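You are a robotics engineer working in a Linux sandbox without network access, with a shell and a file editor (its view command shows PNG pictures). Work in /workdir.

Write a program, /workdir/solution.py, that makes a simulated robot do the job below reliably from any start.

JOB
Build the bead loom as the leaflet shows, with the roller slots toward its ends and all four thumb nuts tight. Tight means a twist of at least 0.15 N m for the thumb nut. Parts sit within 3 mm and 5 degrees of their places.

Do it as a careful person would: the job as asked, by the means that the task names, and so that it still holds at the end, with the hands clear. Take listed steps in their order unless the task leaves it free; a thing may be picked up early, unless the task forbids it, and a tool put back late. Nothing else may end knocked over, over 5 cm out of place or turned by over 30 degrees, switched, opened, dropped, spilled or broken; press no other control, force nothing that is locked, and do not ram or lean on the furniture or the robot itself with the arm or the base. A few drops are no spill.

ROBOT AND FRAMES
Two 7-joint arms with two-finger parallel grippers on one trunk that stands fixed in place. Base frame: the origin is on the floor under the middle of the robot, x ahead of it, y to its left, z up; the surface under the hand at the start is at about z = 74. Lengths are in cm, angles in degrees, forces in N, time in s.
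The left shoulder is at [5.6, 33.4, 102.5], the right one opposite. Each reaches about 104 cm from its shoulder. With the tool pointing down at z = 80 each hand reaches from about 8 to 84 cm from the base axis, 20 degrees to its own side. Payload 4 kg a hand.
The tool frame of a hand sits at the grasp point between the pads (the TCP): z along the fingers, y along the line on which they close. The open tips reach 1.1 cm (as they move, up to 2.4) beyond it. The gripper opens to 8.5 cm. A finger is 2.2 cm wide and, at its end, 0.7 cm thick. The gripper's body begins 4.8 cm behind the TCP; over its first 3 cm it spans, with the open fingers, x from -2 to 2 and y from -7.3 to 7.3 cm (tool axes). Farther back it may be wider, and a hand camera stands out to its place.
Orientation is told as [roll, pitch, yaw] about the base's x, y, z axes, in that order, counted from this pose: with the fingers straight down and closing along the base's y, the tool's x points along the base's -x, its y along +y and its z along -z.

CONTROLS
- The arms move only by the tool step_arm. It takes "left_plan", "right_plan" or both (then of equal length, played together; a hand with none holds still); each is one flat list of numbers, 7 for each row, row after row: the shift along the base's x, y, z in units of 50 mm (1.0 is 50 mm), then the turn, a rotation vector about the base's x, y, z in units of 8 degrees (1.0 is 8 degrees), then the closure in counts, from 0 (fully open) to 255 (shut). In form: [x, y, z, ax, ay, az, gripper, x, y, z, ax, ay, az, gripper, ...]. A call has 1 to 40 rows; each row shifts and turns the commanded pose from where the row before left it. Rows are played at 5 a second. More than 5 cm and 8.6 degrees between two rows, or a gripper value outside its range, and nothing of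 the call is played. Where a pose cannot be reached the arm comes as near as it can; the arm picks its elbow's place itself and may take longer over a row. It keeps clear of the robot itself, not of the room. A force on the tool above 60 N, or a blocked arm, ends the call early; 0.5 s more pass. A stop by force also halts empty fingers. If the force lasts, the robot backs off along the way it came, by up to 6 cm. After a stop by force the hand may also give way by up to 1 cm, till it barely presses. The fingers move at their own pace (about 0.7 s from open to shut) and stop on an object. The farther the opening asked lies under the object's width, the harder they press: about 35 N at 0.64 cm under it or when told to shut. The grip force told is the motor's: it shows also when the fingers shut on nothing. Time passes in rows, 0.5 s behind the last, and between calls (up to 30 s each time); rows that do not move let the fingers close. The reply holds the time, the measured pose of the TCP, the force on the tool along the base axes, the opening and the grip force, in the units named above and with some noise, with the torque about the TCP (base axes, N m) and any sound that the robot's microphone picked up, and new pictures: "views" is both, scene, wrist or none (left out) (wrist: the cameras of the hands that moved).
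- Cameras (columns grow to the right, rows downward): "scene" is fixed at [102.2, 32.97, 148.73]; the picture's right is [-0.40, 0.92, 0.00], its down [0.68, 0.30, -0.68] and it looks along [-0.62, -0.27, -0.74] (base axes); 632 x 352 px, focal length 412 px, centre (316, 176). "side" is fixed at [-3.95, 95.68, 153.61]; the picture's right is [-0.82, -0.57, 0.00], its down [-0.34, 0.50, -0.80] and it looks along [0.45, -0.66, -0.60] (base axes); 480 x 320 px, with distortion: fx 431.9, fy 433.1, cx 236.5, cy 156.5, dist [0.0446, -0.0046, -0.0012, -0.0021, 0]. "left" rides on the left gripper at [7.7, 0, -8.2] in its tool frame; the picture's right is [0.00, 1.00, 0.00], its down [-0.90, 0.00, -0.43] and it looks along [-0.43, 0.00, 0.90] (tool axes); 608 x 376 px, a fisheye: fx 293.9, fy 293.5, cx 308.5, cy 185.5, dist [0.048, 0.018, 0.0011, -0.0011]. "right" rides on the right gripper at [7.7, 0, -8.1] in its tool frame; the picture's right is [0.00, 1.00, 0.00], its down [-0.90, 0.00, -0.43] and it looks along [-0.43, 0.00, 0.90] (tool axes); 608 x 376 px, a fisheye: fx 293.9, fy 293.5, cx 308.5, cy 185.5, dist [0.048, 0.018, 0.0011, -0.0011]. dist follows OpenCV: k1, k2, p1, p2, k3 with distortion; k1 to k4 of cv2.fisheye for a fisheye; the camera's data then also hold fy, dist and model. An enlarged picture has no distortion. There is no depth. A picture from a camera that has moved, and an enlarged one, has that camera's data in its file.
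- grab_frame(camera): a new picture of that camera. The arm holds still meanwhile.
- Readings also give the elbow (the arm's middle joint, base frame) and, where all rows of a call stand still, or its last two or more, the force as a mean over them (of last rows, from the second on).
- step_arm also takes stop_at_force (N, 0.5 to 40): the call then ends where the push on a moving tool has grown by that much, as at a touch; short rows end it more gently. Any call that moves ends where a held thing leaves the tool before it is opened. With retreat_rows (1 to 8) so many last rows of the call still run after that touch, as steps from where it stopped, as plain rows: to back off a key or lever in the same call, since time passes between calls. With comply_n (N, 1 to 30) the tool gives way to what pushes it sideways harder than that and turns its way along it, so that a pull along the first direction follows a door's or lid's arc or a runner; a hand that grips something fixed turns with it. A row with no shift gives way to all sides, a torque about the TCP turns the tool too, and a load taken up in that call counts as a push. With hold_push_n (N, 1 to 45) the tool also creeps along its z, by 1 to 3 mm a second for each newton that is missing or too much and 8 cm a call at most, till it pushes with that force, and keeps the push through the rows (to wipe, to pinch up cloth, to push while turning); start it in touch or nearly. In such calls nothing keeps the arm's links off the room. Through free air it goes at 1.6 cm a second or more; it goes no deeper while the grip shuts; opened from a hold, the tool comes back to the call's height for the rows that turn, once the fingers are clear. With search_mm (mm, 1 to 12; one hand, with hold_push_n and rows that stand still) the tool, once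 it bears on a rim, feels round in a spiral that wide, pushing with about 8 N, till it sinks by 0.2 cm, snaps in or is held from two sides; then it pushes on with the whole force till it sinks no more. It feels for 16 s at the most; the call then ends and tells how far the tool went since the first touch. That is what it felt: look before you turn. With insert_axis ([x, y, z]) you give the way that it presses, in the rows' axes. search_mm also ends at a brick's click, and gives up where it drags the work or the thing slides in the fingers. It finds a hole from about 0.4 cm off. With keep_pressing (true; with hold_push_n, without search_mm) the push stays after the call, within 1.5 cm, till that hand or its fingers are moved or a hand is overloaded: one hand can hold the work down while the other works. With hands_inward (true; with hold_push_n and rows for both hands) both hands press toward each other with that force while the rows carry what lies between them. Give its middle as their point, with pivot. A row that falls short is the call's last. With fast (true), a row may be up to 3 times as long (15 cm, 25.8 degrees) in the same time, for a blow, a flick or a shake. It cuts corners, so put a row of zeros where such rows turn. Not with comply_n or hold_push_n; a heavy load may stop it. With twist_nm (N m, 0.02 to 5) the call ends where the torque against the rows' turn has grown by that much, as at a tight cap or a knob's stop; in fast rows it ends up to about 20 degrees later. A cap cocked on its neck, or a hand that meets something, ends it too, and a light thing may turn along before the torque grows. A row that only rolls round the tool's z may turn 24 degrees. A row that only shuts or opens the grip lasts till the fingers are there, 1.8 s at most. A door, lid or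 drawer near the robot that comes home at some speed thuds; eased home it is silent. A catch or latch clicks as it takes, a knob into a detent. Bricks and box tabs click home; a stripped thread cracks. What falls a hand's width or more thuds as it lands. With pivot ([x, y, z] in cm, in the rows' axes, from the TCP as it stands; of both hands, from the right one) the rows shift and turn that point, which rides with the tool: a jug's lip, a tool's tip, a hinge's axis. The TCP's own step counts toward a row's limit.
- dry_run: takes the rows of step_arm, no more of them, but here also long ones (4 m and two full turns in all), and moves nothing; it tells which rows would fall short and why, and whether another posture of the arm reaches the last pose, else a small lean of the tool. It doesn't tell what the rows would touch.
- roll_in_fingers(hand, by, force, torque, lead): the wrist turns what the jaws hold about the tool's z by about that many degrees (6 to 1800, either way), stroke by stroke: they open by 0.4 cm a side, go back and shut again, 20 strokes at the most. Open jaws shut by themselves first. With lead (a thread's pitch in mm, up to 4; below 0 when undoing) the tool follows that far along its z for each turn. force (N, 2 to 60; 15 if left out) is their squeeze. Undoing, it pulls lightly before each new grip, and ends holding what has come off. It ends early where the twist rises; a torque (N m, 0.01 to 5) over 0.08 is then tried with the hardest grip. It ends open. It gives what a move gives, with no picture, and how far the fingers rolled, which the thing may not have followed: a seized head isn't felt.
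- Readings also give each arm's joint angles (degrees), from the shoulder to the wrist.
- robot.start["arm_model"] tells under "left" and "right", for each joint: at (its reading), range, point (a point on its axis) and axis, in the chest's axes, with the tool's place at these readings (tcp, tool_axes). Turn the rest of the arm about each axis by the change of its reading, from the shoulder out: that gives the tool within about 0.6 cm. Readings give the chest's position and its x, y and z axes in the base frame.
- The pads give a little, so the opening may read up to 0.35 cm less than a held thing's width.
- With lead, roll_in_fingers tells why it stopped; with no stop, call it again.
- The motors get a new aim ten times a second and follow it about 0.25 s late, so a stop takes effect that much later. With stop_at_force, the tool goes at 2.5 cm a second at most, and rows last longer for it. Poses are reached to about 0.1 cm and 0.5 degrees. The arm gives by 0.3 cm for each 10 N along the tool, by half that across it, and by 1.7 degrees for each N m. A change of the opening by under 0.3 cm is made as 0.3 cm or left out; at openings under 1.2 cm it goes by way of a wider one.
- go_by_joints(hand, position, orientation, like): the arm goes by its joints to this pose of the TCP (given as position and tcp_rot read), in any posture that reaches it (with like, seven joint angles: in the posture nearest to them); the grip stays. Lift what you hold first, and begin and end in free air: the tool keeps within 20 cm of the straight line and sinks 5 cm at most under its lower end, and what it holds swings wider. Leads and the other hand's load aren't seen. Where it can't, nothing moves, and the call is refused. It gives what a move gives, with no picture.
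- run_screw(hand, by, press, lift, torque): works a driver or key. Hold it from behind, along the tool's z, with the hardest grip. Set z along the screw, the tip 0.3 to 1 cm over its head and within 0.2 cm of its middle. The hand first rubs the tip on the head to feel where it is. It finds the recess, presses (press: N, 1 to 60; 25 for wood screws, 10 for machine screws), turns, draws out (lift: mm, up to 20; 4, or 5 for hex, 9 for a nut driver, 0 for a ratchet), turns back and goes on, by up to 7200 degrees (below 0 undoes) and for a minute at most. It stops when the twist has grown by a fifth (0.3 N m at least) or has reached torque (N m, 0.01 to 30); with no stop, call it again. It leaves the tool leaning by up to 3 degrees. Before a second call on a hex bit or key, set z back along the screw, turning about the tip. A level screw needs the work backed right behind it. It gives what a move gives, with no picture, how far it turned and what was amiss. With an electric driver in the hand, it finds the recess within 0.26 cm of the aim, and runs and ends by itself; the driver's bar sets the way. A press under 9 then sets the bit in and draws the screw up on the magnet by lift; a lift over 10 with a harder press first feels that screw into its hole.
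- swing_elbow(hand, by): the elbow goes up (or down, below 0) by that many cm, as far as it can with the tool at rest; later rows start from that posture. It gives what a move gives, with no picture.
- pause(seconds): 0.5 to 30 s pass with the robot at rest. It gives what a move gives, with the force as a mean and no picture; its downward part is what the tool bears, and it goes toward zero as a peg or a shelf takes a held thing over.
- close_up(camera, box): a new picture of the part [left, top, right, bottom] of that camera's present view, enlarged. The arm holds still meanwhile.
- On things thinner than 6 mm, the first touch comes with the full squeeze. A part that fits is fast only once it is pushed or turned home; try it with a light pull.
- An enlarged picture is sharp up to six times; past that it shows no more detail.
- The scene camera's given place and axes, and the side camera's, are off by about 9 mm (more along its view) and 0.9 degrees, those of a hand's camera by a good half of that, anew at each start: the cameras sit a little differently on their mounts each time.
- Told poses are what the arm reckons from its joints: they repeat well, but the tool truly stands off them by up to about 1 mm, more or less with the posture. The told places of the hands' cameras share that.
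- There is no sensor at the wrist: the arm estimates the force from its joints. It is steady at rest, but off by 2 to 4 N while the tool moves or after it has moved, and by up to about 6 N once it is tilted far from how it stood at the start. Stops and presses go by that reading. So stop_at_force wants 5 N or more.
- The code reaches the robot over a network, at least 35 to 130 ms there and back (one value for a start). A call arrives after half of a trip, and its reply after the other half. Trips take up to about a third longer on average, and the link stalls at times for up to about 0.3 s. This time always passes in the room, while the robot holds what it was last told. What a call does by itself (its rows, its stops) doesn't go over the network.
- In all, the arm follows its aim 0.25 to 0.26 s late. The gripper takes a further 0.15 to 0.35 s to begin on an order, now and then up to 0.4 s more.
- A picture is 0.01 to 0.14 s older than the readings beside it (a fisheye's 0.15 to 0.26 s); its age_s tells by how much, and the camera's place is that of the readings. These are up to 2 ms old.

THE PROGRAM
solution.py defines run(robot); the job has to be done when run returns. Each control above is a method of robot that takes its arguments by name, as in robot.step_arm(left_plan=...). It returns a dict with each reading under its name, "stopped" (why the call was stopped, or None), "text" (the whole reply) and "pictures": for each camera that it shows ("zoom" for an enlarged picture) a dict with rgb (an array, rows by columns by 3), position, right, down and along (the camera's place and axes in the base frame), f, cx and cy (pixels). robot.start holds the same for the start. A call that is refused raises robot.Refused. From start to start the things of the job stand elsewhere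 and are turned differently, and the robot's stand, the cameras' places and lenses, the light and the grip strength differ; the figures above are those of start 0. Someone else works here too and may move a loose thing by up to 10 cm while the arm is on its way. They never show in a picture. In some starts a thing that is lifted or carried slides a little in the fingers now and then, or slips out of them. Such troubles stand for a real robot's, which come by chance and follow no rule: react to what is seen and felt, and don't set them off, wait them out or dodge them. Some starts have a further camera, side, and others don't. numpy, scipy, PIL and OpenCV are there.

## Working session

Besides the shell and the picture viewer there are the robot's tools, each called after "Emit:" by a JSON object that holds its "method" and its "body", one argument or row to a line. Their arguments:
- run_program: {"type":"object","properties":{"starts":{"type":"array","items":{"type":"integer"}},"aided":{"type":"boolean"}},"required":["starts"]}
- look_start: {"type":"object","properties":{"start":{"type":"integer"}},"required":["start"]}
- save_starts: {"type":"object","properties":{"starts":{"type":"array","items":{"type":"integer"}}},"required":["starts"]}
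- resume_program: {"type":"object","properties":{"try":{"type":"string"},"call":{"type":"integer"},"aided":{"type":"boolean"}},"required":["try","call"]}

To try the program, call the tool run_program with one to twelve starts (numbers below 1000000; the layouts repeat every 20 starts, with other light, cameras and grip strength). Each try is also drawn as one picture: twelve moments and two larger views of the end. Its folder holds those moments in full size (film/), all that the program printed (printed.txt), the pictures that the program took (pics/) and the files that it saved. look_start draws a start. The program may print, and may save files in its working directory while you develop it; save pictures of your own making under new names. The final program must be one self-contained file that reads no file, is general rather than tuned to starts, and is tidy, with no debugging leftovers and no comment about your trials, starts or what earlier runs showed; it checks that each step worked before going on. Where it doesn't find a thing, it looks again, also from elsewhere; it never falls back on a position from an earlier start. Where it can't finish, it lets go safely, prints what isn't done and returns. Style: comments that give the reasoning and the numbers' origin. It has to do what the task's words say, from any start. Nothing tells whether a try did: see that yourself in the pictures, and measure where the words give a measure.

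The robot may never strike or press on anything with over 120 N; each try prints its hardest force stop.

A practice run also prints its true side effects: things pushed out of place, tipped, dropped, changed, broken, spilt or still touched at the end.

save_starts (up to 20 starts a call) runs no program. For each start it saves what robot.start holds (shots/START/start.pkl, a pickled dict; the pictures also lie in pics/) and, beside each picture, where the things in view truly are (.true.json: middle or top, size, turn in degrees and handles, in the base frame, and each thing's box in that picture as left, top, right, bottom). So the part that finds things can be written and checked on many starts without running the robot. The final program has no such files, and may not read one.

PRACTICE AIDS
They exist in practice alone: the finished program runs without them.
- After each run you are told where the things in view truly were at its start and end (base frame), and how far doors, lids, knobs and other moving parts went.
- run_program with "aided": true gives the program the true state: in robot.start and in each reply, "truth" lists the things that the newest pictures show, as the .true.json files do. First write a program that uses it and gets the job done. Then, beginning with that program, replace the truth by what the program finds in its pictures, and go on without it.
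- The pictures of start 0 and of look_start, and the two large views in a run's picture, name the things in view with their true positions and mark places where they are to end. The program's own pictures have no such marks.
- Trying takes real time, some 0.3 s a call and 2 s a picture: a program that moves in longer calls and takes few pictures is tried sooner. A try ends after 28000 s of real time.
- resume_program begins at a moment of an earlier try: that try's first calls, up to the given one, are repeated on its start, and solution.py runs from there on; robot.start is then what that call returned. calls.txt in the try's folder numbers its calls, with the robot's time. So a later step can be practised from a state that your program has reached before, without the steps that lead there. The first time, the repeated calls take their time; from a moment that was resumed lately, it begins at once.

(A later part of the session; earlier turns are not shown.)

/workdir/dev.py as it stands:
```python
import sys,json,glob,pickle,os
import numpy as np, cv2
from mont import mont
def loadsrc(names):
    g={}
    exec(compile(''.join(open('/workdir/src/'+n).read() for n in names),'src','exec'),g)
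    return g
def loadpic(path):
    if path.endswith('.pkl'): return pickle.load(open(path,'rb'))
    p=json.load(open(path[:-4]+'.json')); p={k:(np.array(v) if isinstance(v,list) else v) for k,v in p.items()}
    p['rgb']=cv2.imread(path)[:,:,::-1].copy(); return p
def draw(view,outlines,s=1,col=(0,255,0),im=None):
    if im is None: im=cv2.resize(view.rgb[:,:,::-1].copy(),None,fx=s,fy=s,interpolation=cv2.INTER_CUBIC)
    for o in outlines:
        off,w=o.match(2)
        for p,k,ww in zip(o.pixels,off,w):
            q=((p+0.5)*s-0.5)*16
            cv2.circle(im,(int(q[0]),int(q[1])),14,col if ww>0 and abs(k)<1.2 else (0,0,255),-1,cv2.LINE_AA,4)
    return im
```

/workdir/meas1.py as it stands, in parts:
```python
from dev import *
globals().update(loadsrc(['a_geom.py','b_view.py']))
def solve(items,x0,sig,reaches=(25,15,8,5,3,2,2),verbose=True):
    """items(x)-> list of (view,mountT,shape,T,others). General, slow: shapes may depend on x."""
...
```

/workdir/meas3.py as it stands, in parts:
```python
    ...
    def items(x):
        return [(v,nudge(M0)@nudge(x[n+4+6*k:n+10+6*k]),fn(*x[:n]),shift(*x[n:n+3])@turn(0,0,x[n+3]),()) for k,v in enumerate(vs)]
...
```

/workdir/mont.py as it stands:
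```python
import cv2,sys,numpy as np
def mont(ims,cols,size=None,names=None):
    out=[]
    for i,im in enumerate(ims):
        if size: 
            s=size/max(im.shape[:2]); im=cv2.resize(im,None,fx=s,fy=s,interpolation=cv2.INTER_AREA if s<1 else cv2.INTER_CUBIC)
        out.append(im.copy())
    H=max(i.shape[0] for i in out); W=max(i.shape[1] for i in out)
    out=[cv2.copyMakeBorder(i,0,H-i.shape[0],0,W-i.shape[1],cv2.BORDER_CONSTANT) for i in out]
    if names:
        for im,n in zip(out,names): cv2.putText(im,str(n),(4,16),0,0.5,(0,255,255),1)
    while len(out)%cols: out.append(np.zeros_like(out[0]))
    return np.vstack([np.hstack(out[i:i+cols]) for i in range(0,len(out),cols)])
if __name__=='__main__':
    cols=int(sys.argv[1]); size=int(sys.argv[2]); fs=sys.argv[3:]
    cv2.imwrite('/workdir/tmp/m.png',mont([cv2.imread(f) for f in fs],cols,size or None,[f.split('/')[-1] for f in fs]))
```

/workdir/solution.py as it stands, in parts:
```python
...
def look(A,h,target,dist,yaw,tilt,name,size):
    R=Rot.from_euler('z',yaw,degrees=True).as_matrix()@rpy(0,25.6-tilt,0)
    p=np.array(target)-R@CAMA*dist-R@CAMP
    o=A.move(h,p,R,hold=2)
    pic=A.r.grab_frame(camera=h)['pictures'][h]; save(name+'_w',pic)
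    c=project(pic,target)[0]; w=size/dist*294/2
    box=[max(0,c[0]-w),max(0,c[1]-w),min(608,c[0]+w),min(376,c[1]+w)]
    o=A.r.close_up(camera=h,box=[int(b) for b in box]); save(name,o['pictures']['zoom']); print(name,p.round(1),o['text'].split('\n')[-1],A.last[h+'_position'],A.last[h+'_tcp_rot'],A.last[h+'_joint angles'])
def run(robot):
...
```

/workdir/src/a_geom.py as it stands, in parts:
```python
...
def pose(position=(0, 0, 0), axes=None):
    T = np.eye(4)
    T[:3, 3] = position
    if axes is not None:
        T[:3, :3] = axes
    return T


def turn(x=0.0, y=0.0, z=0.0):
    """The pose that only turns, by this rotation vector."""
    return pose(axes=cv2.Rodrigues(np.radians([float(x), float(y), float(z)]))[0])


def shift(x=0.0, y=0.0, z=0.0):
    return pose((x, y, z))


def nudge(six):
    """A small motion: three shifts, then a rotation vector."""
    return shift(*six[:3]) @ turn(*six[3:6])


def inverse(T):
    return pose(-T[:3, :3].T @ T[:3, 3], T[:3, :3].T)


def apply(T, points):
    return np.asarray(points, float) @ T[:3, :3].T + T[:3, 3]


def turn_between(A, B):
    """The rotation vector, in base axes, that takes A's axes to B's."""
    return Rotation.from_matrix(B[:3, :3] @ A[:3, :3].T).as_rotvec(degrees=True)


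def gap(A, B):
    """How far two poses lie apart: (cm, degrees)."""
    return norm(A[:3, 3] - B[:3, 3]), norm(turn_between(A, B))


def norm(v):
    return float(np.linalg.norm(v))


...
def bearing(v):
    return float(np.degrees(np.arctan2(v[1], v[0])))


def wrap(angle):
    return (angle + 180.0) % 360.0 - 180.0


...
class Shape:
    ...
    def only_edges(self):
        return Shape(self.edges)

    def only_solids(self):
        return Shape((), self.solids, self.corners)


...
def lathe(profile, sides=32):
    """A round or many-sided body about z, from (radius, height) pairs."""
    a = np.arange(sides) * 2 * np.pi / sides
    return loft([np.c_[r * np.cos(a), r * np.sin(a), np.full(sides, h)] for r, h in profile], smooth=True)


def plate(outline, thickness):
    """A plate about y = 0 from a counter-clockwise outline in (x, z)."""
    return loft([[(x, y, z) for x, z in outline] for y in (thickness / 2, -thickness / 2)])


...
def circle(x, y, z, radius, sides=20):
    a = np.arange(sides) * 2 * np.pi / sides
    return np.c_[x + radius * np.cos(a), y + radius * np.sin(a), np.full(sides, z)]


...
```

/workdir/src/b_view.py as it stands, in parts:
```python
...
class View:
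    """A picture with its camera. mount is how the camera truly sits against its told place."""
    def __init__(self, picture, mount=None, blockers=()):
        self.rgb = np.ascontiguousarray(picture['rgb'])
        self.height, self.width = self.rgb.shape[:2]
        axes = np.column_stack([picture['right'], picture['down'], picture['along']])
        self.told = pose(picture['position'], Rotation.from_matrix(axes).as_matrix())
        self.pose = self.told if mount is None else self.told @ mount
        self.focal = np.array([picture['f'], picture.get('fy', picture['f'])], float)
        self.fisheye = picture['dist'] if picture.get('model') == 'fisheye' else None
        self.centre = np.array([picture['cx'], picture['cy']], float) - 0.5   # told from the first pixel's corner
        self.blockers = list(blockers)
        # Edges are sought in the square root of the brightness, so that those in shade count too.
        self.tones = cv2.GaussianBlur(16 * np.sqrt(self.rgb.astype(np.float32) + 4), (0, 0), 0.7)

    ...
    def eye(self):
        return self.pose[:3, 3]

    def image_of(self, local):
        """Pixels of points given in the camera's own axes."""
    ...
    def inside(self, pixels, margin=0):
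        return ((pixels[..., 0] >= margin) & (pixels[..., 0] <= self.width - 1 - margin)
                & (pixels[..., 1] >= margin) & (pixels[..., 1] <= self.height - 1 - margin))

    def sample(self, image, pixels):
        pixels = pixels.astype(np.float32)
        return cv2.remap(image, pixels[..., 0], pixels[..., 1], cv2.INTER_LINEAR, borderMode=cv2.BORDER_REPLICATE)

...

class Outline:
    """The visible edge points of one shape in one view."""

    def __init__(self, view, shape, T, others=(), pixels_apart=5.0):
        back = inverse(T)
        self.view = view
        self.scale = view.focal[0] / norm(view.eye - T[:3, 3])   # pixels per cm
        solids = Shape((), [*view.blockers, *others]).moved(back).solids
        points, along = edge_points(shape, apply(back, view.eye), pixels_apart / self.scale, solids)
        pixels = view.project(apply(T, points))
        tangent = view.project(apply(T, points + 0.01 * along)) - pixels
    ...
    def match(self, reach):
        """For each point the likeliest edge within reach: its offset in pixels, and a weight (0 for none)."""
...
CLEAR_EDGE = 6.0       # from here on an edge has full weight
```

View /workdir/tmp/m.png

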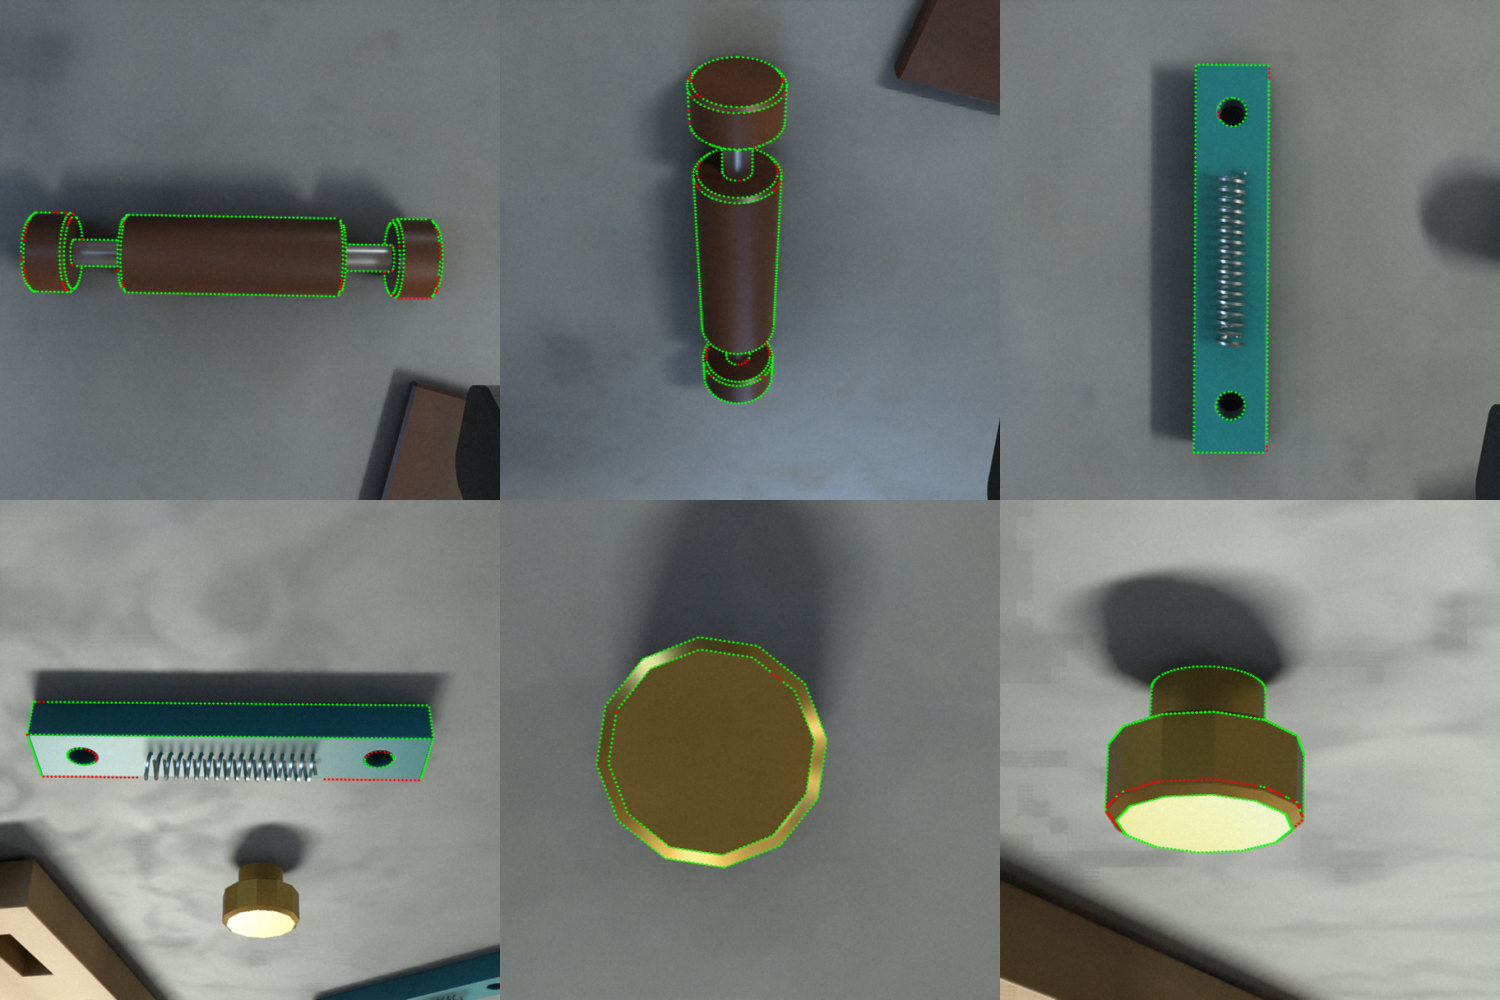

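```bash
cd /workdir/src; cat > c_fit.py <<'E'


def adjust(terms, spread, reach, rounds=5):
    """Finds the numbers x (zero at first, each about as uncertain as its spread) that lay shapes on their edges.

    A term is (view, shape, others, place); place(x) gives the camera's and the shape's pose. Edges are sought
    within reach (cm) at first and ever nearer then. Returns x, the edges' share that was found, and the outlines.
    """
    spread = np.asarray(spread, float)
    x = np.zeros(len(spread))
    for level in range(rounds + 1):
        outlines, offsets, weights, widths, slopes = [], [], [], [], []
        for view, shape, others, place in terms:
            view.pose, T = place(x)
            outline = Outline(view, shape, T, others)
            first = max(reach * outline.scale, 2.0)
            width = int(round(first * (2.0 / first) ** min(level / (rounds - 1), 1)))
            offset, weight = outline.match(width)
            slope = np.zeros((len(offset), len(x)))
            for i, step in enumerate(1e-3 * np.eye(len(x))):
                camera, moved = place(x + step)
                pixels = view.image_of(apply(inverse(camera) @ moved, outline.points))
                slope[:, i] = ((pixels - outline.pixels) * outline.normals).sum(1) / 1e-3
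            outlines.append(outline)
            offsets.append(offset), weights.append(weight), slopes.append(slope)
            widths.append(np.full(len(offset), width))
        offset, weight, width, slope = map(np.concatenate, (offsets, weights, widths, slopes))
        if len(offset) < 12:
            return x, 0.0, outlines
        if level == rounds:
            return x, float(np.mean(np.minimum(2 * weight, 1) * (np.abs(offset) < 1.25))), outlines
        step = np.zeros(len(x))
        for tolerance in (1.0, 0.6, 0.4, 0.3, 0.3):
            # Points far off the fit belong to other edges and lose their say. Neighbouring points share
            # their errors, so each counts as if it were good to just 1.5 pixels.
            say = weight / (1 + ((slope @ step - offset) / (tolerance * width + 0.3)) ** 2) ** 2 / 1.5 ** 2
            step = np.linalg.solve(slope.T @ (slope * say[:, None]) + np.diag(spread ** -2.0),
                                   slope.T @ (say * offset) - x / spread ** 2)
        x = x + step


class Match:
    """A shape's pose as fitted, the share of its edges that was found there, and on how many points that rests."""

    def __init__(self, T, share, outlines):
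        self.pose, self.share, self.outlines = T, share, outlines
        self.count = sum(len(o.points) for o in outlines)


def refine(views, shape, guess, spread, reach, others=(), frame=None):
    """Fits a pose near the guess. The spread (3 shifts, 3 turns) is told in frame; if left out, level at the guess."""
    frame = pose(guess[:3, 3]) if frame is None else frame
    rest = inverse(frame) @ guess
    terms = [(v, shape, others, lambda x, camera=v.pose: (camera, frame @ nudge(x) @ rest)) for v in views]
    x, share, outlines = adjust(terms, spread, reach)
    return Match(frame @ nudge(x) @ rest, share, outlines)


def sweep(views, shape, guess, moves, blur, others=(), best=3):
    """Of many moved copies of the guess, the few distinct ones whose edges the pictures support best.

    moves is a stack of poses that act in the base frame; blur (cm) is about half the step between them.
    """
    support = np.zeros(len(moves))
    for view in views:
        outline = Outline(view, shape, guess, others)
        every = max(1, len(outline.points) // 120)
        points, normals = apply(guess, outline.points[::every]), outline.normals[::every]
        if len(points) < 6:
            continue
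        local = inverse(view.pose) @ moves
        pixels = view.image_of(points @ local[:, :3, :3].transpose(0, 2, 1) + local[:, None, :3, 3])
        tensor = view.sample(view.edge_tensor(blur * outline.scale), pixels)
        across = (tensor * np.c_[normals ** 2, 2 * normals.prod(1)]).sum(2)
        along = tensor[..., 0] + tensor[..., 1] - across
        support += ((across - 0.5 * along) * view.inside(pixels)).sum(1)
    probes = apply(guess, shape.corners[:: max(1, len(shape.corners) // 8)])
    chosen = []
    for i in np.argsort(-support)[:300]:
        if all(np.abs(apply(moves[i], probes) - apply(moves[j], probes)).max() > 5 * blur for j in chosen):
            chosen.append(i)
            if len(chosen) == best:
                break
    return [moves[i] @ guess for i in chosen]


def grid(frame, spans, steps):
    """Moves over +-spans (3 shifts, 3 turns) in the given frame, as poses that act in the base frame."""
    ranges = [np.arange(-np.ceil(s / d), np.ceil(s / d) + 1) * d for s, d in zip(spans, steps)]
    six = np.stack(np.meshgrid(*ranges, indexing='ij'), -1).reshape(-1, 6)
    moves = np.tile(np.eye(4), (len(six), 1, 1))
    moves[:, :3, :3] = Rotation.from_rotvec(six[:, 3:], degrees=True).as_matrix()
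    moves[:, :3, 3] = six[:, :3]
    return frame @ moves @ inverse(frame)


def locate(views, shape, guess, spans, spread, others=(), frame=None):
    """Searches +-spans round the guess (3 shifts, 3 turns, in frame) and fits the shape where it matches best."""
    frame = pose(guess[:3, 3]) if frame is None else frame
    radius = np.linalg.norm(apply(inverse(frame) @ guess, shape.corners), axis=1).max()
    step = 0.1
    while True:
        steps = np.array([step] * 3 + [np.degrees(1.5 * step / radius)] * 3)
        if np.prod(2 * np.ceil(np.asarray(spans) / steps) + 1) < 6000:
            break
        step *= 1.15
    starts = sweep(views, shape, guess, grid(frame, spans, steps), step / 2, others)
    fits = [refine(views, shape, T, spread, max(1.5 * step, 0.2), others, T @ inverse(guess) @ frame) for T in starts]
    return max(fits, key=lambda match: match.share * min(1.0, match.count / max(fits[0].count, 1)) ** 0.5)
E
python3 - <<'E'
s=open('b_view.py').read()
s=s.replace('''

class Outline:''','''
    def edge_tensor(self, blur):
        """For each pixel the products (xx, yy, xy) of the edge's unit normal, times how clear the edge is."""
        gx, gy = (cv2.Sobel(self.tones, cv2.CV_32F, i, 1 - i, scale=1 / 8) for i in (1, 0))
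        tensor = np.dstack([(gx * gx).sum(2), (gy * gy).sum(2), (gx * gy).sum(2)])
        tensor /= tensor[..., :1] + tensor[..., 1:2] + (CLEAR_EDGE * 0.7) ** 2
        return cv2.GaussianBlur(tensor, (0, 0), max(blur, 0.5))


class Outline:''')
open('b_view.py','w').write(s)
E
cat > d_parts.py <<'E'


# ---------------------------------------------------------------------------
# The kit, measured in enlarged pictures
# ---------------------------------------------------------------------------

MORTISE_X, MORTISE_Y = 10.8, 4.0     # the mortises' middles, from the base's middle
BASE_TOP = 2.0
CHEEK_TOP, TENON, STUD = 6.0, 1.2, 1.8    # over the shoulder, under it, and over the cheek's top
SLOT_X, STUD_X = 1.6, -1.6           # along the cheek, from its middle
SLOT_DEPTH = 2.4
ROLLER_RADIUS, NECK_RADIUS = 1.17, 0.4
COMB_TOP = 1.1
NUT_TOP = 2.0


def make_base():
    """Origin under its middle, x along it."""
    shape = box((-15, 15), (-6.2, 6.2), (0, BASE_TOP))
    for x in (-MORTISE_X, MORTISE_X):
        for y in (-MORTISE_Y, MORTISE_Y):
            shape += rim([(x + i * 2.05, y + j * 0.65, BASE_TOP) for i, j in ((-1, -1), (1, -1), (1, 1), (-1, 1))])
    return shape


def make_cheek():
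    """Origin in the middle of its shoulder, x toward the slot. The tenon is left out: it is hidden when in use."""
    top, floor, near, far = CHEEK_TOP, CHEEK_TOP - SLOT_DEPTH, SLOT_X - 0.475, SLOT_X + 0.475
    prong = [(3.2, 0), (3.2, top - 0.8), (2.8, top), (far + 0.2, top), (far, top - 0.3)]
    back = [(near, top - 0.3), (near - 0.2, top), (-3.2, top), (-3.2, 0)]
    shape = plate([*prong, (far, floor), (near, floor), *back], 1.2).only_edges()
    for piece in ([*prong, (far, 0)], [(near, 0), *back], [(-3.2, 0), (3.2, 0), (3.2, floor), (-3.2, floor)]):
        shape += plate(piece, 1.2).only_solids()
    return shape + lathe([(0.29, top), (0.29, top + STUD - 0.1), (0.2, top + STUD)], 16).moved(shift(STUD_X))


def make_roller():
    """Origin in its middle, x along it."""
    def drum(start, end):
        r = ROLLER_RADIUS
        return lathe([(r - 0.1, start), (r, start + 0.1), (r, end - 0.1), (r - 0.1, end)], 24)
    end = lathe([(NECK_RADIUS, 3.25), (NECK_RADIUS, 4.75)], 16) + drum(4.75, 6.0)
    return (drum(-3.25, 3.25) + end + end.moved(turn(180))).moved(turn(y=90))


def make_comb():
    """Origin under its middle, x along it. The spring has no steady outline and only hides things."""
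    spring = box((-2.4, 2.4), (-0.35, 0.35), (COMB_TOP, 1.8)).only_solids()
    holes = rim(circle(MORTISE_Y, 0, COMB_TOP, 0.39)) + rim(circle(-MORTISE_Y, 0, COMB_TOP, 0.39))
    return box((-5.3, 5.3), (-1, 1), (0, COMB_TOP)) + holes + spring


def make_nut():
    """Origin under its hub, x through a corner of its twelve-sided head."""
    return lathe([(1.35, 0.9), (1.35, NUT_TOP - 0.11), (1.2, NUT_TOP)], 12) + lathe([(0.8, 0), (0.8, 0.9)], 20)


BASE, CHEEK, ROLLER, COMB, NUT = make_base(), make_cheek(), make_roller(), make_comb(), make_nut()
E
cat > e_hand.py <<'E'


# ---------------------------------------------------------------------------
# A hand
# ---------------------------------------------------------------------------

FINGERS_DOWN = pose(axes=np.diag([-1.0, 1.0, -1.0]))


def tool(position, yaw, pitch=0.0):
    """A tool pose. At yaw 0 the camera is on the robot's side; a positive pitch turns its view toward straight down."""
    return pose(position) @ turn(z=yaw) @ turn(y=pitch) @ FINGERS_DOWN


def yaw_of(T):
    """The turn about the vertical that is left once the tool's lean is taken out."""
    R = T[:3, :3] @ FINGERS_DOWN[:3, :3]
    return float(np.degrees(np.arctan2(R[1, 0] - R[0, 1], R[0, 0] + R[1, 1])))


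class Hand:
    """One arm with its gripper and camera."""

    def __init__(self, robot, side):
        self.robot, self.side = robot, side
        self.sign = 1 if side == 'left' else -1
        self.closure = 0
        self.mount = np.eye(4)
        self.read(robot.start)
        model = robot.start['arm_model'][side]
        joints = np.array(model['point']) + robot.start['chest position']
        self.shoulder = joints[1]
        self.arm_length = norm(joints[3] - joints[1]) + norm(joints[5] - joints[3])
        self.hand_length = norm(np.subtract(model['tcp'], model['point'][5]))
        self.camera = inverse(self.pose) @ View(robot.start['pictures'][side]).told

    def read(self, reply):
        def value(name):
            return np.array(reply[f'{self.side}_{name}'], float)
        axes = Rotation.from_euler('xyz', value('tcp_rot'), degrees=True).as_matrix()
        self.pose = pose(value('position'), axes) @ FINGERS_DOWN
        self.force = value('mean force' if f'{self.side}_mean force' in reply else 'contact_force')
        self.torque = value('wrist_torque')
        self.width, self.squeeze = float(value('grip_width')), float(value('finger_force'))
        self.joints = value('joint angles')
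        self.reply = reply
        return reply

    # -- reach --

    def wrist(self, T):
        return apply(T, [0, 0, -self.hand_length]) - self.shoulder

    def winding(self, T):
        """How far the last joint is wound from its stop at this pose, 0 to 360 degrees.

        The stop lies where the camera points at the elbow. The elbow hangs outward, which is worth about 10 degrees.
        """
        return (self.sign * (yaw_of(T) - bearing(self.wrist(T))) + 10) % 360

    def spin_to(self, T):
        """The turn about the vertical that takes the tool to T without passing the last joint's stop."""
        now = self.winding(self.pose)
        now += 360 * round((180 - self.joints[6] - now) / 360)
        swing = wrap(bearing(self.wrist(T)) - bearing(self.wrist(self.pose)))
        return self.sign * (self.winding(T) - now) + swing

    # -- moving --

    def play(self, rows, **options):
        """Plays rows of (shift, rotation vector), in as many calls as they need. Returns why it stopped, or None."""
        plan = [[*(np.asarray(row[:3]) / 5), *(np.asarray(row[3:]) / 8), self.closure] for row in rows]
        for i in range(0, len(plan), 40):
            flat = [float(v) for row in plan[i:i + 40] for v in row]
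            reply = self.read(self.robot.step_arm(**{f'{self.side}_plan': flat}, **options))
            if reply['stopped']:
                return reply['stopped']
        return None

    def rows_between(self, A, B, spin, step, turn_step):
        """Rows along the straight line from A to B; long ways start and end with half a step."""
        lean_change = turn_between(A, turn(z=-spin) @ B)
        count = int(np.ceil(max(gap(A, B)[0] / step, (abs(spin) + norm(lean_change)) / turn_step, 1)))
        shares = np.ones(count) if count < 3 else np.r_[0.5, np.ones(count - 1), 0.5]
        rows, last = [], A
        for t in np.cumsum(shares) / shares.sum():
            T = turn(z=t * spin) @ turn(*(t * lean_change)) @ A
            T[:3, 3] = A[:3, 3] + t * (B[:3, 3] - A[:3, 3])
            rows.append([*(T[:3, 3] - last[:3, 3]), *turn_between(last, T)])
            last = T
        return rows

    def go(self, T, step=4.0, rest=0, unwind=False, **options):
        """Moves straight to T, then stands still for rest rows. Without unwind it turns the shorter way."""
        spin = self.spin_to(T) if unwind else wrap(yaw_of(T) - yaw_of(self.pose))
        return self.play(self.rows_between(self.pose, T, spin, step, 8.0) + [np.zeros(6)] * rest, **options)

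    # -- looking --

    def aimed_at(self, point, distance, yaw, pitch=0.0):
        """The tool pose that has this point in the middle of the camera's picture."""
        T = tool((0, 0, 0), yaw, pitch)
        T[:3, 3] = point - apply(T @ self.camera, [0, 0, distance])
        return T
E
cd ..; cat > build.sh <<'E'
#!/bin/bash
# usage: build.sh main.py  -> solution.py = library + main
cd /workdir; cat src/[a-y]_*.py $1 > solution.py
E
chmod +x build.sh; mkdir -p exp; cat > exp/cal.py <<'E'
import pickle
def run(robot):
    tr={t['name']:t for t in robot.start['truth']}
    b=tr['loom base']; c=np.array(b['centre'])+[0,0,1]
    hands=[Hand(robot,s) for s in('left','right')]
    out={'base':b}
    for h in hands: h.go(tool((35,42*h.sign,103),h.sign*45),unwind=True)
    for h in hands:
        recs=[]
        az=bearing(c-h.shoulder)
        for rel,pitch,d in[(20,0,28),(20,-20,30),(90,20,26),(90,-20,30),(170,15,28),(260,0,28),(310,-15,30)]:
            T=h.aimed_at(c-[4,0,0],d,az+h.sign*rel,pitch)
            h.go(T,rest=1,unwind=True,views='wrist'); g0=gap(T,h.pose); p1=h.reply['pictures'][h.side]
            txt=[l for l in h.reply['text'].split('\n') if not l.startswith(('left_','right_','chest','clock'))]
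            p2=robot.grab_frame(camera=h.side)['pictures'][h.side]
            p3=robot.close_up(camera=h.side,box=[120,0,496,376])['pictures']['zoom']
            recs.append((h.pose,p1,p2,p3))
            print(h.side,rel,pitch,np.round(g0,2),h.joints,txt)
        out[h.side]=recs
        T=h.aimed_at(c,20,az+h.sign*300,0); h.go(T,rest=1); gs=[gap(T,h.pose)]
        for k in range(4): h.go(T,rest=1); gs.append(gap(T,h.pose))
        print('settle',np.round(gs,3).tolist())
        fs=[]
        for g in(0,100,170,215,255):
            h.closure=g; h.play([np.zeros(6)]*4)
            fs.append((g,h.width,h.pose,robot.close_up(camera=h.side,box=[150,100,466,376])['pictures']['zoom'])); print(g,h.width,h.squeeze)
        out[h.side+'f']=fs; h.closure=0
        h.go(shift(z=8)@h.pose); h.go(tool((35,42*h.sign,103),h.sign*45),unwind=True)
    pickle.dump(out,open('cal.pkl','wb'))
E
./build.sh exp/cal.py
```

```text
(no output)
```

Emit:
{"method": "run_program", "body": {
  "starts": [3,9,12],
  "aided": true
}}

```text
start 3: the program ran to its end; ended at 95 s after 78 calls; force stops 0; side effects: none; picture: runs/006_start3/film.png
truly, at the start (base frame, cm): loom base middle [46.5, 4.0, 75.0], turned -90.0 degrees; loom cheek middle [35.7, 33.4, 79.0], turned -86.0 degrees; loom cheek middle [41.3, 33.7, 79.0], turned -86.0 degrees; loom cheek middle [46.9, 34.1, 79.0], turned -86.0 degrees; loom cheek middle [52.5, 34.5, 79.0], turned -86.0 degrees; warp roller middle [55.7, -1.1, 75.2], turned -3.0 degrees; warp comb middle [31.8, -14.0, 74.9], turned -3.0 degrees; warp roller middle [48.2, -37.2, 75.2], turned -106.0 degrees; warp comb middle [33.2, -31.8, 74.9], turned 156.0 degrees; thumb nut middle [39.4, -15.8, 75.0], turned -101.0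 degrees; thumb nut middle [34.5, 6.9, 75.0], turned 61.0 degrees; thumb nut middle [32.7, -4.4, 75.0], turned 37.0 degrees; thumb nut middle [26.8, -3.5, 75.0], turned -145.0 degrees; roller rest middle [52.0, -21.5, 74.5], turned -90.0 degrees; leaflet middle [69.7, 12.9, 87.3], turned -89.0 degrees; cheek rack middle [44.1, 33.9, 74.8], turned -86.0 degrees
truly, at the end (base frame, cm): loom base middle [46.5, 4.0, 75.0], turned -90.0 degrees; loom cheek middle [35.7, 33.4, 79.0], turned -86.0 degrees; loom cheek middle [41.3, 33.7, 79.0], turned -86.0 degrees; loom cheek middle [46.9, 34.1, 79.0], turned -86.0 degrees; loom cheek middle [52.5, 34.5, 79.0], turned -86.0 degrees; warp roller middle [55.7, -1.1, 75.2], turned -3.0 degrees; warp comb middle [31.8, -14.0, 74.9], turned -3.0 degrees; warp roller middle [48.2, -37.2, 75.2], turned -106.0 degrees; warp comb middle [33.2, -31.8, 74.9], turned 156.0 degrees; thumb nut middle [39.4, -15.8, 75.0], turned -101.0 degrees; thumb nut middle [34.5, 6.9, 75.0], turned 61.0 degrees; thumb nut middle [32.7, -4.4, 75.0], turned 37.0 degrees; thumb nut middle [26.8, -3.5, 75.0], turned -145.0 degrees; cheek rack middle [44.1, 33.9, 74.8], turned -86.0 degrees; roller rest middle [52.0, -21.5, 74.5], turned -90.0 degrees
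left 20 0 [0.12 0.31] [  0.   40.  -67.1  98.7  39.4  68.9 118.3] ["left joints allow a turn about the tool's z of: [80.0, -360.0]"]
left 20 -20 [0.01 0.18] [  3.4  20.  -65.3 126.9  52.9  43.5  91.1] ["left joints allow a turn about the tool's z of: [100.0, -290.0]"]
left 90 20 [0.11 0.2 ] [ -9.1  43.8 -55.6  91.7  17.   60.6  80.2] ["left joints allow a turn about the tool's z of: [140.0, -300.0]"]
left 90 -20 [0.06 0.2 ] [ 43.5  41.3 -34.7  81.6  38.4  79.6  39.4] ["left joints allow a turn about the tool's z of: [150.0, -260.0]"]
left 170 15 [0.11 0.34] [ 16.7  20.9 -26.5 107.5  12.7  39.3  -3.3] ["left joints allow a turn about the tool's z of: [230.0, -240.0]"]
left 260 0 [0.12 0.29] [ 32.5  28.5  -1.1  91.    0.9  60.6 -78.2] ["left joints allow a turn about the tool's z of: [310.0, -150.0]"]
left 310 -15 [0.13 0.39] [ 21.1  16.9   5.1 112.2 -21.6  47.4 -96. ] ["left joints allow a turn about the tool's z of: [360.0, -90.0]"]
settle [[0.052, 0.13], [0.035, 0.164], [0.086, 0.164], [0.066, 0.421], [0.12, 0.44]]
0 8.52 0.0
100 5.24 0.1
170 2.83 0.0
215 1.33 0.0
255 0.0 23.2
right 20 0 [0.07 0.1 ] [ 18.6  37.9 -48.2  88.7  29.9  67.  130.1] ["right joints allow a turn about the tool's z of: [360.0, -70.0]"]
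right 20 -20 [0.04 0.26] [ 25.8  19.9 -43.  119.3  44.9  39.4 103.3] ["right joints allow a turn about the tool's z of: [360.0, -90.0]"]
right 90 20 [0.04 0.28] [ 10.5  43.1 -38.6  81.3   6.   63.2  89.1] ["right joints allow a turn about the tool's z of: [310.0, -130.0]"]
right 90 -20 [0.05 0.25] [ 57.9  44.3 -19.6  70.2  31.2  80.1  50.1] ["right joints allow a turn about the tool's z of: [260.0, -140.0]"]
right 170 15 [0.1  0.29] [ 36.2  25.2 -10.6  98.4   3.5  41.9   5.5] ["right joints allow a turn about the tool's z of: [240.0, -220.0]"]
right 260 0 [0.04 0.07] [ 48.7  35.1  14.1  79.8  -8.8  66.2 -70.7] ["right joints allow a turn about the tool's z of: [140.0, -290.0]"]
right 310 -15 [0.08 0.32] [ 41.2  23.4  20.1 103.7 -28.5  52.2 -92.8] ["right joints allow a turn about the tool's z of: [110.0, -350.0]"]
settle [[0.112, 0.235], [0.076, 0.282], [0.081, 0.457], [0.097, 0.212], [0.101, 0.212]]
0 8.52 0.0
100 5.24 0.1
170 2.83 0.1
215 1.33 0.1
255 0.0 23.9

start 9: the program ran to its end; ended at 103 s after 79 calls; force stops 0; side effects: none; picture: runs/006_start9/film.png
truly, at the start (base frame, cm): loom base middle [44.0, 12.2, 75.0], turned 98.0 degrees; loom cheek middle [43.0, 39.0, 79.0], turned -100.0 degrees; loom cheek middle [48.5, 38.0, 79.0], turned -100.0 degrees; loom cheek middle [54.0, 36.9, 79.0], turned -100.0 degrees; loom cheek middle [59.5, 35.9, 79.0], turned -100.0 degrees; warp roller middle [36.1, -29.7, 75.2], turned 93.0 degrees; warp comb middle [56.5, -28.4, 74.9], turned -100.0 degrees; warp roller middle [37.0, -13.9, 75.2], turned -90.0 degrees; warp comb middle [31.2, -7.8, 74.9], turned -73.0 degrees; thumb nut middle [30.7, 35.3, 75.0], turned -41.0 degrees; thumb nut middle [29.1, 21.7, 75.0], turned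 113.0 degrees; thumb nut middle [56.2, 8.8, 75.0], turned -113.0 degrees; thumb nut middle [30.1, 2.5, 75.0], turned 143.0 degrees; cheek rack middle [51.3, 37.4, 74.8], turned -100.0 degrees; roller rest middle [52.0, -16.5, 74.5], turned -90.0 degrees; thread spool middle [77.0, 49.0, 76.2], turned 180.0 degrees
truly, at the end (base frame, cm): loom base middle [44.0, 12.2, 75.0], turned 98.0 degrees; loom cheek middle [43.0, 39.0, 79.0], turned -100.0 degrees; loom cheek middle [48.5, 38.0, 79.0], turned -100.0 degrees; loom cheek middle [54.0, 36.9, 79.0], turned -100.0 degrees; loom cheek middle [59.5, 35.9, 79.0], turned -100.0 degrees; warp roller middle [36.1, -29.7, 75.2], turned 93.0 degrees; warp comb middle [56.5, -28.4, 74.9], turned -100.0 degrees; warp roller middle [37.0, -13.9, 75.2], turned -90.0 degrees; warp comb middle [31.2, -7.8, 74.9], turned -73.0 degrees; thumb nut middle [30.7, 35.3, 75.0], turned -41.0 degrees; thumb nut middle [29.1, 21.7, 75.0], turned 113.0 degrees; thumb nut middle [56.2, 8.8, 75.0], turned -113.0 degrees; thumb nut middle [30.1, 2.5, 75.0], turned 143.0 degrees; cheek rack middle [51.3, 37.4, 74.8], turned -100.0 degrees; roller rest middle [52.0, -16.5, 74.5], turned -90.0 degrees
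left 20 0 [0.08 0.37] [ 23.6  15.5 -13.1 112.    4.6  52.8 150.6] ["left joints allow a turn about the tool's z of: [100.0, -360.0]"]
left 20 -20 [0.07 0.53] [ 36.9   0.7 -16.6 137.1  27.4  30.6 113.4] ["left joints allow a turn about the tool's z of: [60.0, -290.0]"]
left 90 20 [0.04 0.33] [ 10.3  24.5  -4.6 105.2 -20.7  57.6 117.3] ["left joints allow a turn about the tool's z of: [150.0, -340.0]"]
left 90 -20 [0.06 0.2 ] [70.2 29.2 15.3 96.5 11.6 64.6 57.4] ["left joints allow a turn about the tool's z of: [170.0, -170.0]"]
left 170 15 [0.1  0.16] [ 54.1  10.8  29.4 120.5 -15.   36.3  24.4] ["left joints allow a turn about the tool's z of: [160.0, -250.0]"]
left 260 0 [0.1  0.24] [ 62.2  26.3  52.  105.1 -23.5  60.3 -51.6] ["left joints allow a turn about the tool's z of: [320.0, -170.0]"]
left 310 -15 [0.05 0.27] [ 58.   15.9  64.3 123.5 -37.1  54.  -72. ] ["left joints allow a turn about the tool's z of: [260.0, -140.0]"]
settle [[0.025, 0.244], [0.044, 0.3], [0.046, 0.436], [0.095, 0.141], [0.049, 0.141]]
0 8.53 0.0
100 5.26 0.0
170 2.84 0.0
215 1.33 0.1
255 0.0 28.1
right 20 0 [0.06 0.18] [ 50.2  35.2  -7.4  79.3   4.6  65.9 152.5] ["right joints allow a turn about the tool's z of: [360.0, -60.0]"]
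right 20 -20 [0.07 0.36] [6.610e+01 1.930e+01 1.000e-01 1.128e+02 2.180e+01 3.320e+01 1.274e+02] ["right joints allow a turn about the tool's z of: [280.0, -90.0]"]
right 90 20 [0.1  0.29] [ 40.5  42.7   0.6  71.5 -21.4  70.7 108.4] ["right joints allow a turn about the tool's z of: [310.0, -120.0]"]
right 90 -20 [0.02 0.3 ] [81.4 49.  17.7 58.9  5.8 80.3 70.3] ["right joints allow a turn about the tool's z of: [140.0, -120.0]"]
right 170 15 [0.13 0.32] [ 69.   30.9  26.8  90.8 -22.7  48.   26.7] ["right joints allow a turn about the tool's z of: [230.0, -210.0]"]
right 260 0 [0.16 0.35] [ 72.1  47.7  50.   68.4 -35.2  79.1 -55.2] ["right joints allow a turn about the tool's z of: [130.0, -280.0]"]
right 310 -15 [0.1  0.23] [ 72.5  37.4  58.3  95.4 -50.   68.9 -79.1] ["right joints allow a turn about the tool's z of: [110.0, -350.0]"]
settle [[0.108, 0.18], [0.089, 0.25], [0.069, 0.403], [0.059, 0.391], [0.098, 0.25]]
0 8.53 0.1
100 5.18 0.0
170 2.81 0.1
215 1.33 0.1
255 0.0 29.8

start 12: the program ran to its end; ended at 96 s after 78 calls; force stops 0; side effects: none; picture: runs/006_start12/film.png
truly, at the start (base frame, cm): loom base middle [46.0, -5.8, 75.0], turned -91.0 degrees; loom cheek middle [43.7, 21.7, 79.0], turned -79.0 degrees; loom cheek middle [49.2, 22.7, 79.0], turned -79.0 degrees; loom cheek middle [54.7, 23.8, 79.0], turned -79.0 degrees; loom cheek middle [60.2, 24.8, 79.0], turned -79.0 degrees; warp roller middle [49.8, -27.4, 75.8], turned -80.0 degrees; warp comb middle [33.8, -25.7, 74.9], turned -180.0 degrees; warp roller middle [34.9, -36.4, 75.2], turned 94.0 degrees; warp comb middle [48.9, -45.6, 74.9], turned 75.0 degrees; thumb nut middle [34.4, 18.9, 75.0], turned 139.0 degrees; thumb nut middle [30.5, -11.2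, 75.0], turned 156.0 degrees; thumb nut middle [36.1, 1.8, 75.0], turned -83.0 degrees; thumb nut middle [55.6, 5.9, 75.0], turned -95.0 degrees; cheek rack middle [52.0, 23.2, 74.8], turned -79.0 degrees; roller rest middle [50.4, -30.4, 74.5], turned -80.0 degrees; leaflet middle [71.6, -14.8, 87.3], turned -93.0 degrees
truly, at the end (base frame, cm): loom base middle [46.0, -5.8, 75.0], turned -91.0 degrees; loom cheek middle [43.7, 21.7, 79.0], turned -79.0 degrees; loom cheek middle [49.2, 22.7, 79.0], turned -79.0 degrees; loom cheek middle [54.7, 23.8, 79.0], turned -79.0 degrees; loom cheek middle [60.2, 24.8, 79.0], turned -79.0 degrees; warp roller middle [49.8, -27.4, 75.8], turned -80.0 degrees; warp comb middle [33.8, -25.7, 74.9], turned -180.0 degrees; warp roller middle [34.9, -36.4, 75.2], turned 94.0 degrees; warp comb middle [48.9, -45.6, 74.9], turned 75.0 degrees; thumb nut middle [34.4, 18.9, 75.0], turned 139.0 degrees; thumb nut middle [30.5, -11.2, 75.0], turned 156.0 degrees; thumb nut middle [36.1, 1.8, 75.0], turned -83.0 degrees; thumb nut middle [55.6, 5.9, 75.0], turned -95.0 degrees; roller rest middle [50.4, -30.4, 74.5], turned -80.0 degrees; cheek rack middle [52.0, 23.2, 74.8], turned -79.0 degrees
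left 20 0 [0.09 0.29] [ 23.7  37.2 -42.8  86.6  26.6  66.9 133.1] ["left joints allow a turn about the tool's z of: [70.0, -360.0]"]
left 20 -20 [0.08 0.31] [ 32.5  19.4 -37.  118.   42.6  38.6 105.8] ["left joints allow a turn about the tool's z of: [90.0, -360.0]"]
left 90 20 [0.06 0.37] [ 15.1  43.1 -33.9  78.8   2.3  64.5  92.3] ["left joints allow a turn about the tool's z of: [120.0, -310.0]"]
left 90 -20 [0.07 0.3 ] [ 61.9  45.1 -15.2  67.4  28.7  80.5  53. ] ["left joints allow a turn about the tool's z of: [140.0, -260.0]"]
left 170 15 [0.04 0.22] [41.5 25.9 -6.1 96.6  1.2 42.7  7. ] ["left joints allow a turn about the tool's z of: [220.0, -230.0]"]
left 260 0 [0.11 0.34] [ 53.5  36.4  19.8  78.1 -12.7  67.3 -68.1] ["left joints allow a turn about the tool's z of: [290.0, -140.0]"]
left 310 -15 [0.01 0.37] [ 47.3  25.1  25.9 101.7 -31.   54.5 -91.1] ["left joints allow a turn about the tool's z of: [350.0, -110.0]"]
settle [[0.106, 0.347], [0.062, 0.106], [0.106, 0.106], [0.081, 0.106], [0.068, 0.106]]
0 8.53 0.1
100 5.24 0.0
170 2.84 0.1
215 1.32 0.0
255 0.0 15.9
right 20 0 [0.19 0.13] [  6.6  29.2 -47.5 101.6  24.5  60.1 131.7] ["right joints allow a turn about the tool's z of: [360.0, -90.0]"]
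right 20 -20 [0.11 0.4 ] [ 20.2   9.7 -39.5 130.   38.5  33.4 105. ] ["right joints allow a turn about the tool's z of: [290.0, -110.0]"]
right 90 20 [0.15 0.37] [ -0.8  34.7 -34.   95.   -1.9  57.6  97.1] ["right joints allow a turn about the tool's z of: [320.0, -140.0]"]
right 90 -20 [0.11 0.16] [ 52.1  36.  -17.2  85.6  28.2  73.2  46.2] ["right joints allow a turn about the tool's z of: [260.0, -150.0]"]
right 170 15 [0.01 0.27] [ 29.7  16.9  -6.7 111.1  -0.9  37.2   9.6] ["right joints allow a turn about the tool's z of: [250.0, -230.0]"]
right 260 0 [0.06 0.24] [ 44.1  27.1  18.5  94.5  -9.9  60.1 -67.7] ["right joints allow a turn about the tool's z of: [160.0, -310.0]"]
right 310 -15 [0.02 0.31] [ 35.5  16.6  25.8 114.6 -28.9  50.1 -87.6] ["right joints allow a turn about the tool's z of: [130.0, -360.0]"]
settle [[0.087, 0.413], [0.066, 0.144], [0.066, 0.144], [0.097, 0.144], [0.043, 0.419]]
0 8.53 0.0
100 5.24 0.1
170 2.8 0.1
215 1.32 0.2
255 0.0 15.5
```

```bash
ls /workdir/runs
```

```text
002_start0
003_start0
004_start0
005_start0
006_start12
006_start3
006_start9
```

```bash
cd /workdir; cat > meas4.py <<'E'
from meas1 import *
globals().update(loadsrc(['a_geom.py','b_view.py','c_fit.py','d_parts.py','e_hand.py']))
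import time
for st in (3,9,12):
    D=pickle.load(open(f'runs/006_start{st}/cal.pkl','rb')); b=D['base']
    B0=shift(*b['centre'][:2],74)@turn(z=b['yaw'])
    for side in('left','right'):
        recs=D[side]
        if st==3:
          for T,p1,p2,p3 in recs[:4]:
            C=inverse(T)@View(p2).told
            print(C[:3,3],Rotation.from_matrix(C[:3,:3]).as_rotvec(degrees=True),np.round(gap(View(p1).told,View(p2).told),3))
        for k in(1,2,3):
            vs=[View(r[k]) for r in recs]
            terms=[(v,BASE,(),lambda x,t=v.told:(t@nudge(x[:6]),B0@nudge([x[6],x[7],x[8],0,0,x[9]]))) for v in vs]
            t=time.time();x,sh,ol=adjust(terms,[.5]*6+[.3,.3,.3,2],1.0,8)
            print(st,side,k,x,round(sh,2),round(time.time()-t,2))
            if k==3:
                B=B0@nudge([x[6],x[7],x[8],0,0,x[9]])
                for v in vs:
                    m=refine([v],BASE,B,[1,1,1,2,2,2],0.2); print('    ',m.pose[:3,3]-B[:3,3],turn_between(B,m.pose),round(m.share,2))
E
python3 meas4.py
```

```text
[ 7.754  0.05  -8.123] [-20.04  -20.056  88.369] [0.044 0.032]
[ 7.736  0.088 -8.134] [-20.039 -19.954  88.332] [0.014 0.025]
[ 7.611  0.102 -8.13 ] [-20.001 -20.079  88.271] [0.01  0.021]
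[ 7.68   0.094 -8.098] [-20.032 -20.018  88.317] [0.    0.013]
3 left 1 [-0.014  0.192 -0.146 -0.024  0.097  0.463 -0.145  0.099 -0.033 -0.349] 0.96 0.21
3 left 2 [ 0.037  0.217 -0.18  -0.014  0.031  0.347 -0.152  0.09   0.011 -0.248] 0.96 0.2
3 left 3 [ 0.073  0.23  -0.233 -0.042 -0.06   0.337 -0.152  0.096  0.099 -0.248] 0.9 0.19
     [-0.032  0.019  0.041] [ 0.062 -0.108 -0.087] 0.94
     [-0.043 -0.018  0.008] [ 0.106 -0.124  0.013] 0.84
     [ 0.008  0.065 -0.048] [-0.01  -0.234  0.017] 1.0
     [ 0.143  0.106 -0.124] [ 0.02  -0.578  0.034] 0.87
     [ 0.005 -0.007  0.01 ] [ 0.03  -0.248  0.01 ] 0.97
     [ 0.016 -0.02   0.017] [ 0.036 -0.265 -0.001] 0.98
     [-0.007 -0.018 -0.018] [ 0.01  -0.378 -0.024] 1.0
[ 7.662 -0.048 -8.18 ] [-20.004 -20.007  88.243] [0.014 0.032]
[ 7.65  -0.068 -8.207] [-20.015 -20.034  88.308] [0.014 0.005]
[ 7.669 -0.015 -8.186] [-20.006 -19.994  88.29 ] [0.01  0.017]
[ 7.62  -0.003 -8.179] [-20.035 -19.901  88.289] [0.014 0.031]
3 right 1 [ 0.437  0.426 -0.126 -0.422 -0.402  0.282  0.038  0.041 -0.013 -0.256] 0.93 0.2
3 right 2 [ 0.327  0.5   -0.216 -0.346 -0.214 -0.078  0.028  0.048  0.068  0.125] 0.92 0.2
3 right 3 [ 0.265  0.525 -0.271 -0.308 -0.144 -0.254  0.022  0.039  0.115  0.285] 0.89 0.19
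     [0.022 0.061 0.007] [-0.125 -0.112  0.21 ] 0.95
     [-0.035  0.009  0.063] [-0.3   -0.109 -0.243] 0.82
     [-0.011 -0.033 -0.007] [ 0.017 -0.155 -0.035] 0.97
     [ 0.058  0.032 -0.044] [-0.27  -0.273 -0.212] 0.84
     [ 0.007  0.01  -0.02 ] [ 0.05  -0.115 -0.02 ] 0.96
     [0.008 0.012 0.006] [-0.127 -0.206  0.022] 0.97
     [-0.018 -0.028 -0.008] [-0.137  0.002  0.004] 0.99
9 left 1 [-0.132  0.076  1.127  0.493  0.126 -0.141  0.074  0.023 -0.227  0.396] 0.96 0.21
9 left 2 [-0.081  0.106  1.055  0.411  0.081 -0.125  0.083  0.018 -0.149  0.37 ] 0.96 0.21
9 left 3 [-0.143  0.109  1.002  0.401  0.152 -0.119  0.086  0.026 -0.095  0.376] 0.92 0.19
     [-0.007 -0.038 -0.016] [0.162 0.083 0.126] 0.93
     [-0.044 -0.006 -0.   ] [0.289 0.147 0.243] 0.88
     [-0.003 -0.048  0.021] [ 0.344  0.456 -0.009] 1.0
     [ 0.026 -0.01   0.03 ] [0.478 0.045 0.245] 0.86
     [-0.025  0.009  0.031] [0.07  0.361 0.003] 0.98
     [0.023 0.018 0.022] [ 0.058 -0.066  0.026] 0.98
     [ 0.013 -0.042 -0.019] [0.067 0.063 0.084] 1.0
9 right 1 [-0.14   0.341 -0.78  -0.3    0.228  0.019  0.143  0.035 -0.157 -0.026] 0.93 0.2
9 right 2 [-0.144  0.369 -0.85  -0.298  0.236  0.093  0.131  0.036 -0.084 -0.11 ] 0.93 0.2
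9 right 3 [-0.138  0.33  -0.849 -0.324  0.21  -0.014  0.141  0.029 -0.076 -0.025] 0.9 0.19
     [ 0.049 -0.045 -0.038] [0.344 0.014 0.024] 0.93
     [ 0.008 -0.011 -0.019] [ 0.115  0.062 -0.024] 0.86
     [-0.003 -0.007  0.016] [0.126 0.07  0.023] 0.96
     [ 0.051 -0.113 -0.128] [0.061 0.059 0.003] 0.78
     [ 0.017 -0.013  0.004] [0.152 0.126 0.023] 0.97
     [-0.011 -0.008  0.03 ] [0.23  0.077 0.036] 0.97
     [ 0.     0.023 -0.011] [0.273 0.028 0.065] 0.99
12 left 1 [-0.212  0.612 -0.759 -0.001 -0.005 -0.286  0.052  0.053  0.074  0.097] 0.92 0.21
12 left 2 [-0.264  0.582 -0.675  0.012  0.055 -0.395  0.041  0.08  -0.02   0.24 ] 0.97 0.21
12 left 3 [-0.253  0.51  -0.637 -0.045 -0.001 -0.369  0.026  0.081 -0.07   0.213] 0.92 0.19
     [ 0.022  0.039 -0.011] [-0.243  0.006 -0.017] 0.95
     [-0.008 -0.003 -0.012] [-0.069  0.067 -0.035] 0.84
     [0.    0.029 0.01 ] [-0.095  0.009  0.015] 0.96
     [ 0.073  0.048 -0.111] [ 0.244 -0.092  0.162] 0.97
     [ 0.009 -0.018  0.003] [-0.006  0.076 -0.013] 0.96
     [0.003 0.007 0.029] [-0.101 -0.005 -0.045] 0.97
     [-0.01  -0.057 -0.017] [-0.218 -0.129 -0.063] 1.0
12 right 1 [-0.29  -0.182  0.002 -0.408 -0.064  0.193 -0.024 -0.003  0.05   0.223] 0.95 0.21
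12 right 2 [-0.318 -0.151 -0.023 -0.387 -0.003  0.184 -0.015 -0.016  0.069  0.238] 0.96 0.21
12 right 3 [-0.366 -0.16  -0.047 -0.39   0.051  0.067 -0.016 -0.022  0.094  0.377] 0.92 0.19
     [ 0.022 -0.003 -0.02 ] [ 0.011 -0.005 -0.076] 0.96
     [-0.03   0.007 -0.011] [-0.031  0.016 -0.063] 0.83
     [-0.002 -0.013  0.002] [-0.083  0.02  -0.005] 0.98
     [ 0.015 -0.025 -0.029] [-0.179 -0.074 -0.139] 0.81
     [0.009 0.011 0.033] [-0.033  0.019 -0.015] 0.97
     [0.002 0.002 0.032] [-0.014 -0.09   0.031] 0.97
     [-0.006  0.02   0.002] [0.009 0.108 0.042] 1.0
```

```bash
cd /workdir; python3 - <<'E'
from dev import *
D=pickle.load(open('runs/006_start3/cal.pkl','rb'))
ims=[np.clip(255*(f[3]['rgb'][:,:,::-1]/255.)**0.6,0,255).astype(np.uint8) for f in D['leftf']]
cv2.imwrite('tmp/m.png',mont([ims[0],ims[2],ims[3]],3))
print({k:v for k,v in D['leftf'][0][3].items() if k!='rgb'})
E
```

```text
{'position': array([47.28, 12.7 , 94.07]), 'right': array([ 0.9941, -0.1087,  0.0023]), 'down': array([-0.0991, -0.8977,  0.4293]), 'along': array([-0.0446, -0.427 , -0.9032]), 'f': 453.0, 'cx': 305.0, 'cy': 193.9, 'age_s': 0.216}
```

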